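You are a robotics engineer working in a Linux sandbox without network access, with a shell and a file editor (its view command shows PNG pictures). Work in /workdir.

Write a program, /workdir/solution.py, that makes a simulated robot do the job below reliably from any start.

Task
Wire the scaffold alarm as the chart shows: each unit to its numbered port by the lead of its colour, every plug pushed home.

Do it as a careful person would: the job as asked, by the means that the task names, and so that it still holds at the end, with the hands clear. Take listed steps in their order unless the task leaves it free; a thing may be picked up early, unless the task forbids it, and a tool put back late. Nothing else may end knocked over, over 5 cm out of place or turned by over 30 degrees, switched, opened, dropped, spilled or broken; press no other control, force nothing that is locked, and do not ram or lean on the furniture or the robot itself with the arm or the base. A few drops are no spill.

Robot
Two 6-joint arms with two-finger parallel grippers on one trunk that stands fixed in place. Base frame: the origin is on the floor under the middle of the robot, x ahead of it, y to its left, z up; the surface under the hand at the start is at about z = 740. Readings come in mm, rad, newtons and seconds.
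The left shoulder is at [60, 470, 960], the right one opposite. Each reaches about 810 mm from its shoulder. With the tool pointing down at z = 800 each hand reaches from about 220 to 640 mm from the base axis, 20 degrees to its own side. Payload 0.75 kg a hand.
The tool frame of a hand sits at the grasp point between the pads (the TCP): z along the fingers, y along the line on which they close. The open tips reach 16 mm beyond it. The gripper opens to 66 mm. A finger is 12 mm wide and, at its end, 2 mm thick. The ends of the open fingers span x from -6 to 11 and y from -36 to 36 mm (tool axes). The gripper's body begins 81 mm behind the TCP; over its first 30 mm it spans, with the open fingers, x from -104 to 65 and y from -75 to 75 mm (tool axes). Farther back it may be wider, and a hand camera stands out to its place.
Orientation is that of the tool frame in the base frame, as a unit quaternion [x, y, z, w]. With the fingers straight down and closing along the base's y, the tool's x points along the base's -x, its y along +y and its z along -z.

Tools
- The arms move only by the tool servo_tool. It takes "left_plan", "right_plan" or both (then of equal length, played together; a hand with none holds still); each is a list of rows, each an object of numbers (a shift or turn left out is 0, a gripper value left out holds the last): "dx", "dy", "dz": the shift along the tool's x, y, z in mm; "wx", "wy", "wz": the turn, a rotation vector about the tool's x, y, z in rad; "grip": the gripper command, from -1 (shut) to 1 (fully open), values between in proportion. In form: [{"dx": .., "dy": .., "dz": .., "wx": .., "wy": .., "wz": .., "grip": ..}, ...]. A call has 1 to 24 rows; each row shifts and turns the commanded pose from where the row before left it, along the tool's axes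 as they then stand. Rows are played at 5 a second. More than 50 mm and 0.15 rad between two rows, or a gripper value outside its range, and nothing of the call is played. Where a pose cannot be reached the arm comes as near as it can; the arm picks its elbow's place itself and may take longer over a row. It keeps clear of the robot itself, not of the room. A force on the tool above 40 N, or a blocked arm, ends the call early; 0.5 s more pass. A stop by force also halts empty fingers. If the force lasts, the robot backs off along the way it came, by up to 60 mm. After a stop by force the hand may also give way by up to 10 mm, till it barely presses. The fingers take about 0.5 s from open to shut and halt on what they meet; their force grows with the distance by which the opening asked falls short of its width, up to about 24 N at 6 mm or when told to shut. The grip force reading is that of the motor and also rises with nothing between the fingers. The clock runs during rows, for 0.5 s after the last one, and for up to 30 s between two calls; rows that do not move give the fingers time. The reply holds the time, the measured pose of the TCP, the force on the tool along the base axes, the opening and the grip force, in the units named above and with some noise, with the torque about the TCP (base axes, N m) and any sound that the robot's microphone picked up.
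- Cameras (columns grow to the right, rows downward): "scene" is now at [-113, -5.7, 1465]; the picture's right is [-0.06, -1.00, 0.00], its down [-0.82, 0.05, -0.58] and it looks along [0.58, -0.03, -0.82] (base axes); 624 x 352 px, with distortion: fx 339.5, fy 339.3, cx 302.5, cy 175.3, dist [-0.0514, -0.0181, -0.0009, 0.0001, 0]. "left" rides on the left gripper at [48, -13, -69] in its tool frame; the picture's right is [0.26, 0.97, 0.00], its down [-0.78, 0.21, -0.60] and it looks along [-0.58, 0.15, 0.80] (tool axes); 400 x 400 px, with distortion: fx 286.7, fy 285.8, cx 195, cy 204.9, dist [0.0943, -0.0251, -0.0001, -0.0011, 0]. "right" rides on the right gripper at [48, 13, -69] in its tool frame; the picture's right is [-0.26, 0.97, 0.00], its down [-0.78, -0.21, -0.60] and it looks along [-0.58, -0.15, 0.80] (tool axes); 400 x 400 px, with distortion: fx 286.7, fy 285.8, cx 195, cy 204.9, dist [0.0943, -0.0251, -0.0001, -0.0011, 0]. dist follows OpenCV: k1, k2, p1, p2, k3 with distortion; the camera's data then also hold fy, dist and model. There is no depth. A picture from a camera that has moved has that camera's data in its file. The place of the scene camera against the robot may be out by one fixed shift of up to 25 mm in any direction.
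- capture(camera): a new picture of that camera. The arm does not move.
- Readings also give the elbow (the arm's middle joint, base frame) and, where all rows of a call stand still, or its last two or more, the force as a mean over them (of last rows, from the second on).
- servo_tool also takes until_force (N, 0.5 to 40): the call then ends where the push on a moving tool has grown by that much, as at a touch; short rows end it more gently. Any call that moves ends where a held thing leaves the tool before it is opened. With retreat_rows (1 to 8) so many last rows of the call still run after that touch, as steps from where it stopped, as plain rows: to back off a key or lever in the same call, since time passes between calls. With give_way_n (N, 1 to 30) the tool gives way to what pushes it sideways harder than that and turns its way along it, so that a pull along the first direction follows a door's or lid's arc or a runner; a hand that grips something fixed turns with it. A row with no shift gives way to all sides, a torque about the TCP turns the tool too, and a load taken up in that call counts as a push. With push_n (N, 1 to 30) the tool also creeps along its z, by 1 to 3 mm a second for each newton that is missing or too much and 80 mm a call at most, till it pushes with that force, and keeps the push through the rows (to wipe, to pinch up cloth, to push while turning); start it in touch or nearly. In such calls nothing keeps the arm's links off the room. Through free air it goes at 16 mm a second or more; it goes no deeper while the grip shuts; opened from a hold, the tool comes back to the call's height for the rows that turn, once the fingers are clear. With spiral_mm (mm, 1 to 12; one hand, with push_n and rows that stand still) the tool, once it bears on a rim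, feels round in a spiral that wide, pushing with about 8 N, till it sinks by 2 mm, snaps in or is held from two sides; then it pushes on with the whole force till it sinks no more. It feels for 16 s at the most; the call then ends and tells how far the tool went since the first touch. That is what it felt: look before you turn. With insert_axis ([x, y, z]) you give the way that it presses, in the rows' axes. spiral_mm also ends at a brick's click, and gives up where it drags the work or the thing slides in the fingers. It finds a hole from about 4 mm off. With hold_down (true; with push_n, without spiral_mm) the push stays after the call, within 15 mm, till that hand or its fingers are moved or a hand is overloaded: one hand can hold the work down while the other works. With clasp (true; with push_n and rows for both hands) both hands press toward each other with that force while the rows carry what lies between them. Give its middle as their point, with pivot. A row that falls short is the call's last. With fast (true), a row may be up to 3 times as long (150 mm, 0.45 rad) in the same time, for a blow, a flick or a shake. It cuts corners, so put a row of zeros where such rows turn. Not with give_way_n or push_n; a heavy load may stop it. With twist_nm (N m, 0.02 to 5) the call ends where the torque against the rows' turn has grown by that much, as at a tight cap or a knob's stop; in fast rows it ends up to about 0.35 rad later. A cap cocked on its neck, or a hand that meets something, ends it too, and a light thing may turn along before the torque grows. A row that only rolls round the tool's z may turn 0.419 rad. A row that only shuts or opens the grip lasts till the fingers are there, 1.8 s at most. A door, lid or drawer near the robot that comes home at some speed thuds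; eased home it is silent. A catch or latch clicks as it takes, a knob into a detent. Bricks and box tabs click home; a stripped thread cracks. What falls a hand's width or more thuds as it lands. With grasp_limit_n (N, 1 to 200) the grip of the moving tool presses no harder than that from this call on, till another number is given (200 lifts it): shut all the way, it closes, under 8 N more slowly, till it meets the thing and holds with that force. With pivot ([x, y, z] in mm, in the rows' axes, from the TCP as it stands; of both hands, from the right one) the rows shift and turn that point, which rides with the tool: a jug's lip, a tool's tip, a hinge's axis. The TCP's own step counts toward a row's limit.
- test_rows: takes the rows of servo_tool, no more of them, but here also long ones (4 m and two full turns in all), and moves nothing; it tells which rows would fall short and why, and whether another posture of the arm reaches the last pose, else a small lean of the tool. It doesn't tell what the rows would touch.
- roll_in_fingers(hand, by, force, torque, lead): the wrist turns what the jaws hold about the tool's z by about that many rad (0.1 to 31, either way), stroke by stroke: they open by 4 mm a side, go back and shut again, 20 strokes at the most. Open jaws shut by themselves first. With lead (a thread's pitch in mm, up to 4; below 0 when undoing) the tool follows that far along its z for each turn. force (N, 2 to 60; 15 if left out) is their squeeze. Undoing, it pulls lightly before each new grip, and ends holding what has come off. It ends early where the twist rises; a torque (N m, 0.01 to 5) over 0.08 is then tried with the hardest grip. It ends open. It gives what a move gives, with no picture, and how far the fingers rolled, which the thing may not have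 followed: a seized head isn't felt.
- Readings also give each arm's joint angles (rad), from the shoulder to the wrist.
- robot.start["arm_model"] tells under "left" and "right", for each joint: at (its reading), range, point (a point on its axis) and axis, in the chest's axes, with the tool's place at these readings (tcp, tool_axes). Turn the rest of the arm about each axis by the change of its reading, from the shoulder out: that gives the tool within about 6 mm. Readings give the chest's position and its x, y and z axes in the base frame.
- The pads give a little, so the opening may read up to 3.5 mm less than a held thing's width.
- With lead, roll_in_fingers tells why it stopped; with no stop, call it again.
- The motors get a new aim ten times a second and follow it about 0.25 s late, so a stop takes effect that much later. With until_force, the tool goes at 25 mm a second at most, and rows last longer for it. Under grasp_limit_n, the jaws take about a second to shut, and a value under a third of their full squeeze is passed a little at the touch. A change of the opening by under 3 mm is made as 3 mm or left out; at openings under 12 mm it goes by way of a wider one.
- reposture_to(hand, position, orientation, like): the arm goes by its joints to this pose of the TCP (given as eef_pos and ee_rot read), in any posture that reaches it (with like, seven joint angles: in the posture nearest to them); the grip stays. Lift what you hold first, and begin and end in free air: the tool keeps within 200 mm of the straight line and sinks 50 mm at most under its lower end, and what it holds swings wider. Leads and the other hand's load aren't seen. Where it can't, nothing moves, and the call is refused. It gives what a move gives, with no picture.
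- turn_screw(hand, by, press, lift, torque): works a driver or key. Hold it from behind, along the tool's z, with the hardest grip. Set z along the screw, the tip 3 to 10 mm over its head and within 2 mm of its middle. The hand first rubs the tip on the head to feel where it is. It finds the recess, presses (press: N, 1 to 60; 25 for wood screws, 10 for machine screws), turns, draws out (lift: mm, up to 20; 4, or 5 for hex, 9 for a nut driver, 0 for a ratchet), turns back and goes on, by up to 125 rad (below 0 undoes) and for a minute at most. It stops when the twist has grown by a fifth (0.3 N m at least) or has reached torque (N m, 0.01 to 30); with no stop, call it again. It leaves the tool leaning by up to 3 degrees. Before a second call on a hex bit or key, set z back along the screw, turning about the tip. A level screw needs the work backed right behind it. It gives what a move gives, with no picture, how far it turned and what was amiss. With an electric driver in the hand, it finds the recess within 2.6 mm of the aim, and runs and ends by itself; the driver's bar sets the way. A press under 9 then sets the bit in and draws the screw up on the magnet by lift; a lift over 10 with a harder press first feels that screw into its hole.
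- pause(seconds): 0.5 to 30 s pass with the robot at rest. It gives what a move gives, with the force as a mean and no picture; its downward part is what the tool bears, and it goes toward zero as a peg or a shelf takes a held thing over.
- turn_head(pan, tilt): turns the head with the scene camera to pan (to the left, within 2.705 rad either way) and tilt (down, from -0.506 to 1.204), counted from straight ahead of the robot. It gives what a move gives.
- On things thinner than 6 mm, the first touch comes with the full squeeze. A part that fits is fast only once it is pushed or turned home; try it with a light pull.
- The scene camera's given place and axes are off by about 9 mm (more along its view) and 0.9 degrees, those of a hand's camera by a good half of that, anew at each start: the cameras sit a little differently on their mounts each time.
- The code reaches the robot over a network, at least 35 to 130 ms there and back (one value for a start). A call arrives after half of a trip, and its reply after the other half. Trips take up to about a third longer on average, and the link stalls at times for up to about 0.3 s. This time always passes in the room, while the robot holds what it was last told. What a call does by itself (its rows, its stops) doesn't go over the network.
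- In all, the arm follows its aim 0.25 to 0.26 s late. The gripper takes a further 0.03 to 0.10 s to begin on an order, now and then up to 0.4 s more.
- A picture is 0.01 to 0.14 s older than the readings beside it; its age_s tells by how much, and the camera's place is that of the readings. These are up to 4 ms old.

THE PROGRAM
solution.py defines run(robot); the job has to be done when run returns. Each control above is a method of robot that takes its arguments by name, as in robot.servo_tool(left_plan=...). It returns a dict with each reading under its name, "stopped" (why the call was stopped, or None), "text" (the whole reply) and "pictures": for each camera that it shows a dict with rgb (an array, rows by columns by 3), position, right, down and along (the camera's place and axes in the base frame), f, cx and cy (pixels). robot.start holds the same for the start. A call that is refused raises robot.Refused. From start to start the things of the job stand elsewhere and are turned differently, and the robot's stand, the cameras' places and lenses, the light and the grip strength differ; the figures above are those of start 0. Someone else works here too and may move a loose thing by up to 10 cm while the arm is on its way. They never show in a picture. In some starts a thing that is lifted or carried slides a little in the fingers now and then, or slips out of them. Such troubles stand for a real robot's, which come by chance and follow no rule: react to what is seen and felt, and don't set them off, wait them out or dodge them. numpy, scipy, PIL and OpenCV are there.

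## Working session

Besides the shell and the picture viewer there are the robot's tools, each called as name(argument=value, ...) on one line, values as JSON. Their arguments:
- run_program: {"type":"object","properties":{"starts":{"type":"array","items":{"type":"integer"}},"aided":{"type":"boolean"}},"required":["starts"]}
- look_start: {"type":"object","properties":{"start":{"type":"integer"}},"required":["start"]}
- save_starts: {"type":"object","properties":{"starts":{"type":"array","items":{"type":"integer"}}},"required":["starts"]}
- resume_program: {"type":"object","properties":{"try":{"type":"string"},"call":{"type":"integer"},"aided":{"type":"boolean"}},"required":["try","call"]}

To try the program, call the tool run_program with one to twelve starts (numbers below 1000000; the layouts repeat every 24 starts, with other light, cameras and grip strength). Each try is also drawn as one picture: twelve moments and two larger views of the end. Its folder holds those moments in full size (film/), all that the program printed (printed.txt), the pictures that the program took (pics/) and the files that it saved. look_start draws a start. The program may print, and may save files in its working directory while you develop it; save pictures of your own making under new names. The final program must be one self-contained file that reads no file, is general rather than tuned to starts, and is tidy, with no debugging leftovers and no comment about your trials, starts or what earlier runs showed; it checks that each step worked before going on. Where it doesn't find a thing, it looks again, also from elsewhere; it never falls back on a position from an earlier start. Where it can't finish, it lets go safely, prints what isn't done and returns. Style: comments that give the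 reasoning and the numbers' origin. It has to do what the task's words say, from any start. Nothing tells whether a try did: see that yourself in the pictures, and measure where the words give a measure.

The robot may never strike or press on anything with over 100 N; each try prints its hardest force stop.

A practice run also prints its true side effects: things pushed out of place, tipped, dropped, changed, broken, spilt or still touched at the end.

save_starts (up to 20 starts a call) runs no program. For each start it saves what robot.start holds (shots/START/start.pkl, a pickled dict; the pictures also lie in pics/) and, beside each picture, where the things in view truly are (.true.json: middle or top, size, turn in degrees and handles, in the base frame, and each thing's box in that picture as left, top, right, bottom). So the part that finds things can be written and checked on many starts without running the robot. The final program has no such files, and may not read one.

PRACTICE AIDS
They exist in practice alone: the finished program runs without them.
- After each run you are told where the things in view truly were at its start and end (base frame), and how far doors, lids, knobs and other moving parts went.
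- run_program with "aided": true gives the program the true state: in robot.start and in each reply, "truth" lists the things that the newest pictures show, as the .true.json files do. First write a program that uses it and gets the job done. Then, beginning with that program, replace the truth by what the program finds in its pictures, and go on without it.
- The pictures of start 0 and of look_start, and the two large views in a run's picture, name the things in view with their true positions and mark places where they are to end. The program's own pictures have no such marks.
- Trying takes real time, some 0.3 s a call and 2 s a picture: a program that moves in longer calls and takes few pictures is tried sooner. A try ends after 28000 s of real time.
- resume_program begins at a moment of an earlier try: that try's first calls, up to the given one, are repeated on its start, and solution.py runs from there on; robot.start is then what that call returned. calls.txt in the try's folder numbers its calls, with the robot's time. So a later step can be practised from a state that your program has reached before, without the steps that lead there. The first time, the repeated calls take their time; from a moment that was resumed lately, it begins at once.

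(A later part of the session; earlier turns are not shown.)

View /workdir/m1.png

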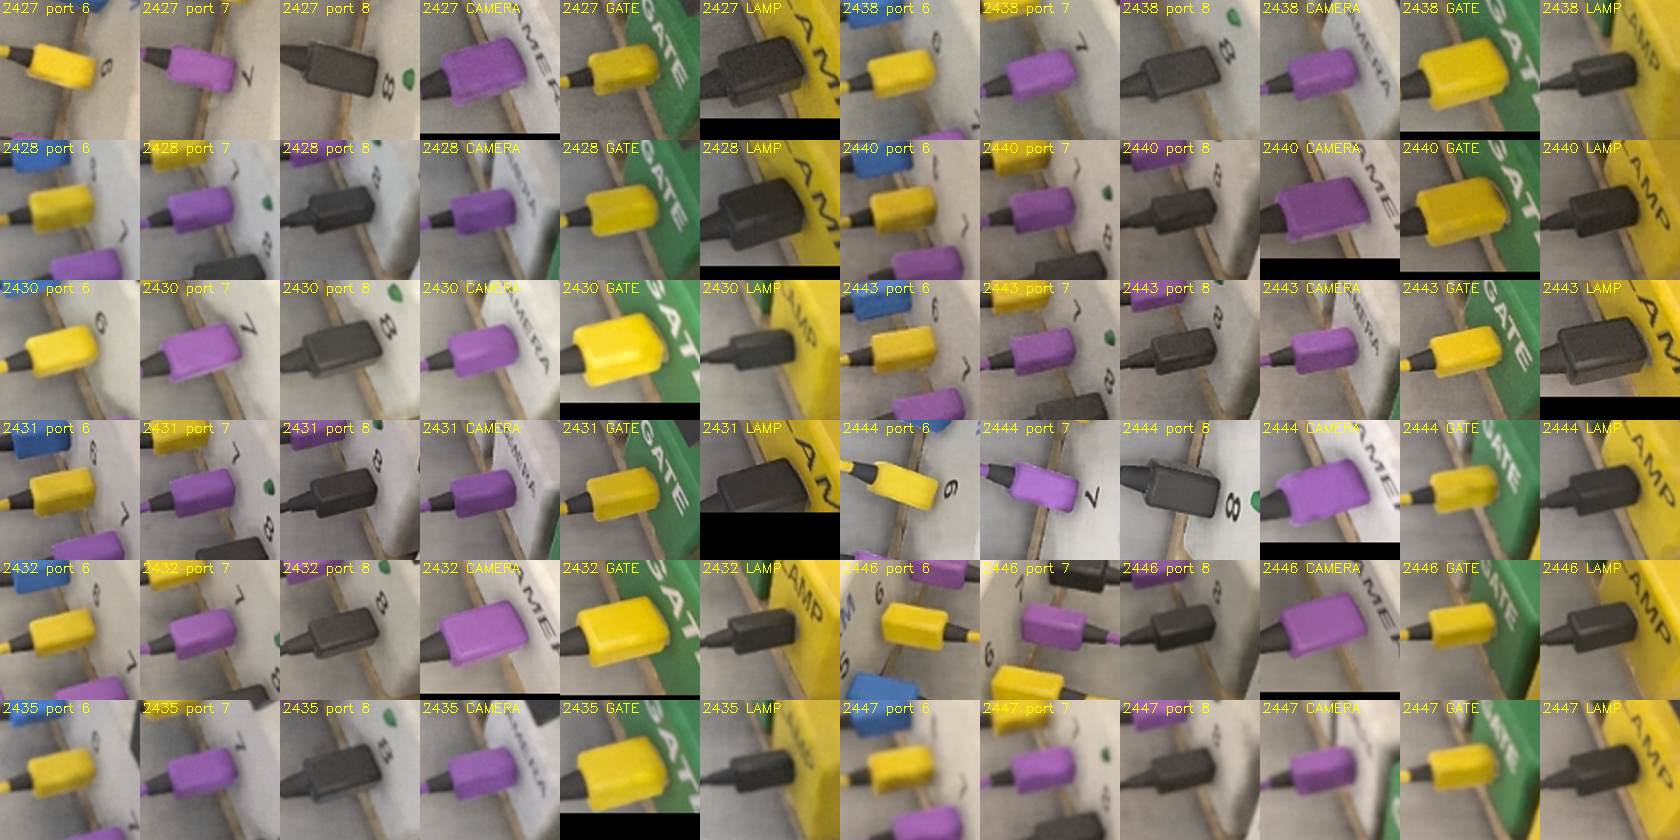

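View /workdir/runs/043_start2440/film.png

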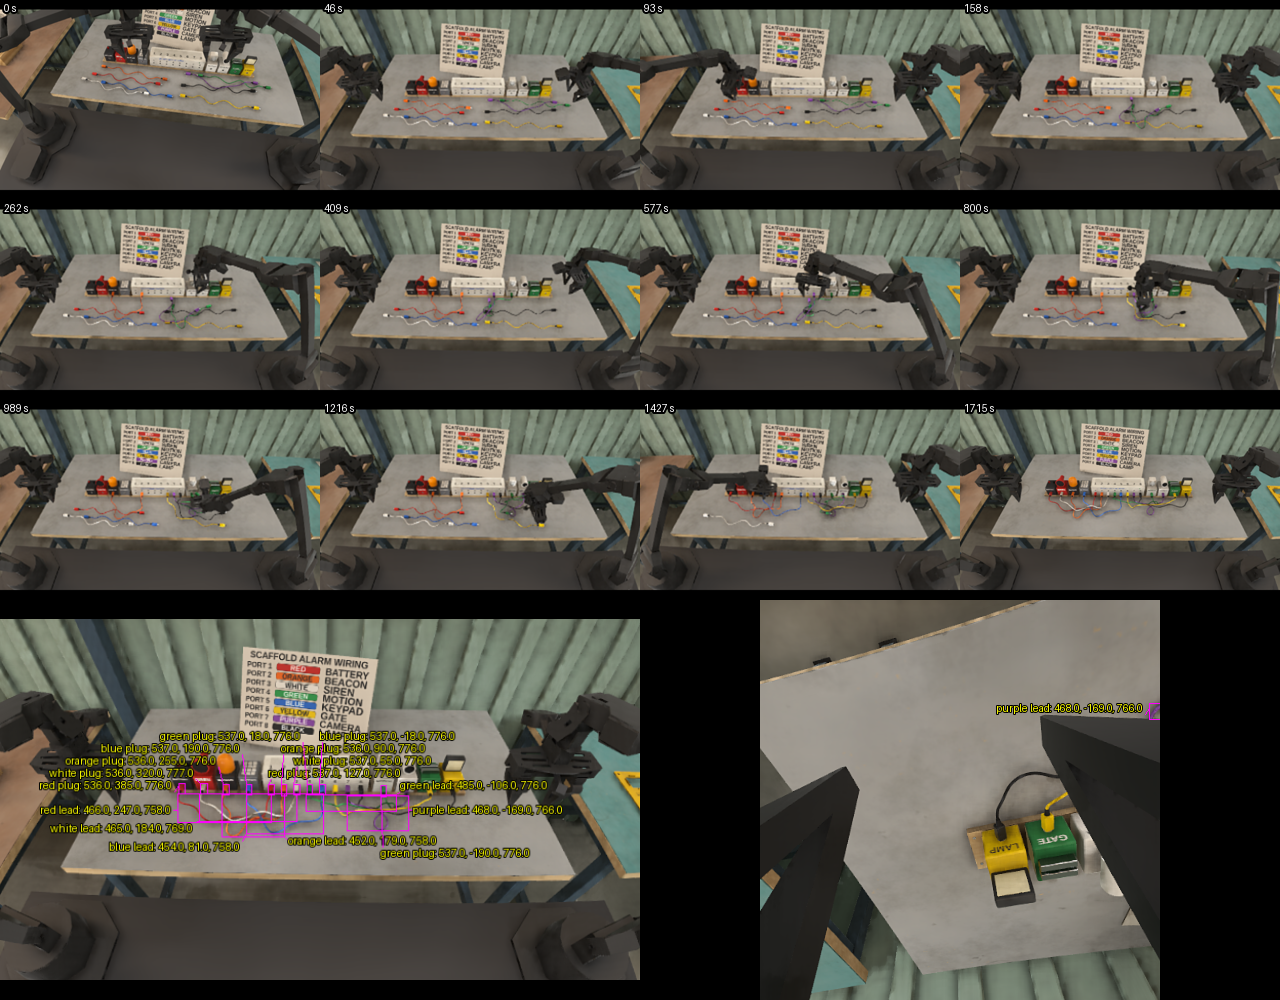

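```bash
cd /workdir && md5sum solution.py final_043.py runs/043_start2447/solution.py && python3 dev/lint.py; grep -n -i -E "^\s*#.*\b(trial|trials|runs?|batch|layout|starts?|earlier)\b|dbg|pickle|[^e]open\(|truth" solution.py; grep -n "^import\|^from" solution.py
```

```text
d6cb70ecc14007ae79a3d3fb8e338783  solution.py
d6cb70ecc14007ae79a3d3fb8e338783  final_043.py
d6cb70ecc14007ae79a3d3fb8e338783  runs/043_start2447/solution.py
725:# The body's twelve edges: the axis each runs along, and the signs of the two faces that meet in it.
13:from collections import Counter, namedtuple
14:from contextlib import suppress
15:from copy import copy
16:from itertools import product
18:import cv2
19:import numpy as np
20:from scipy.spatial.transform import Rotation
```

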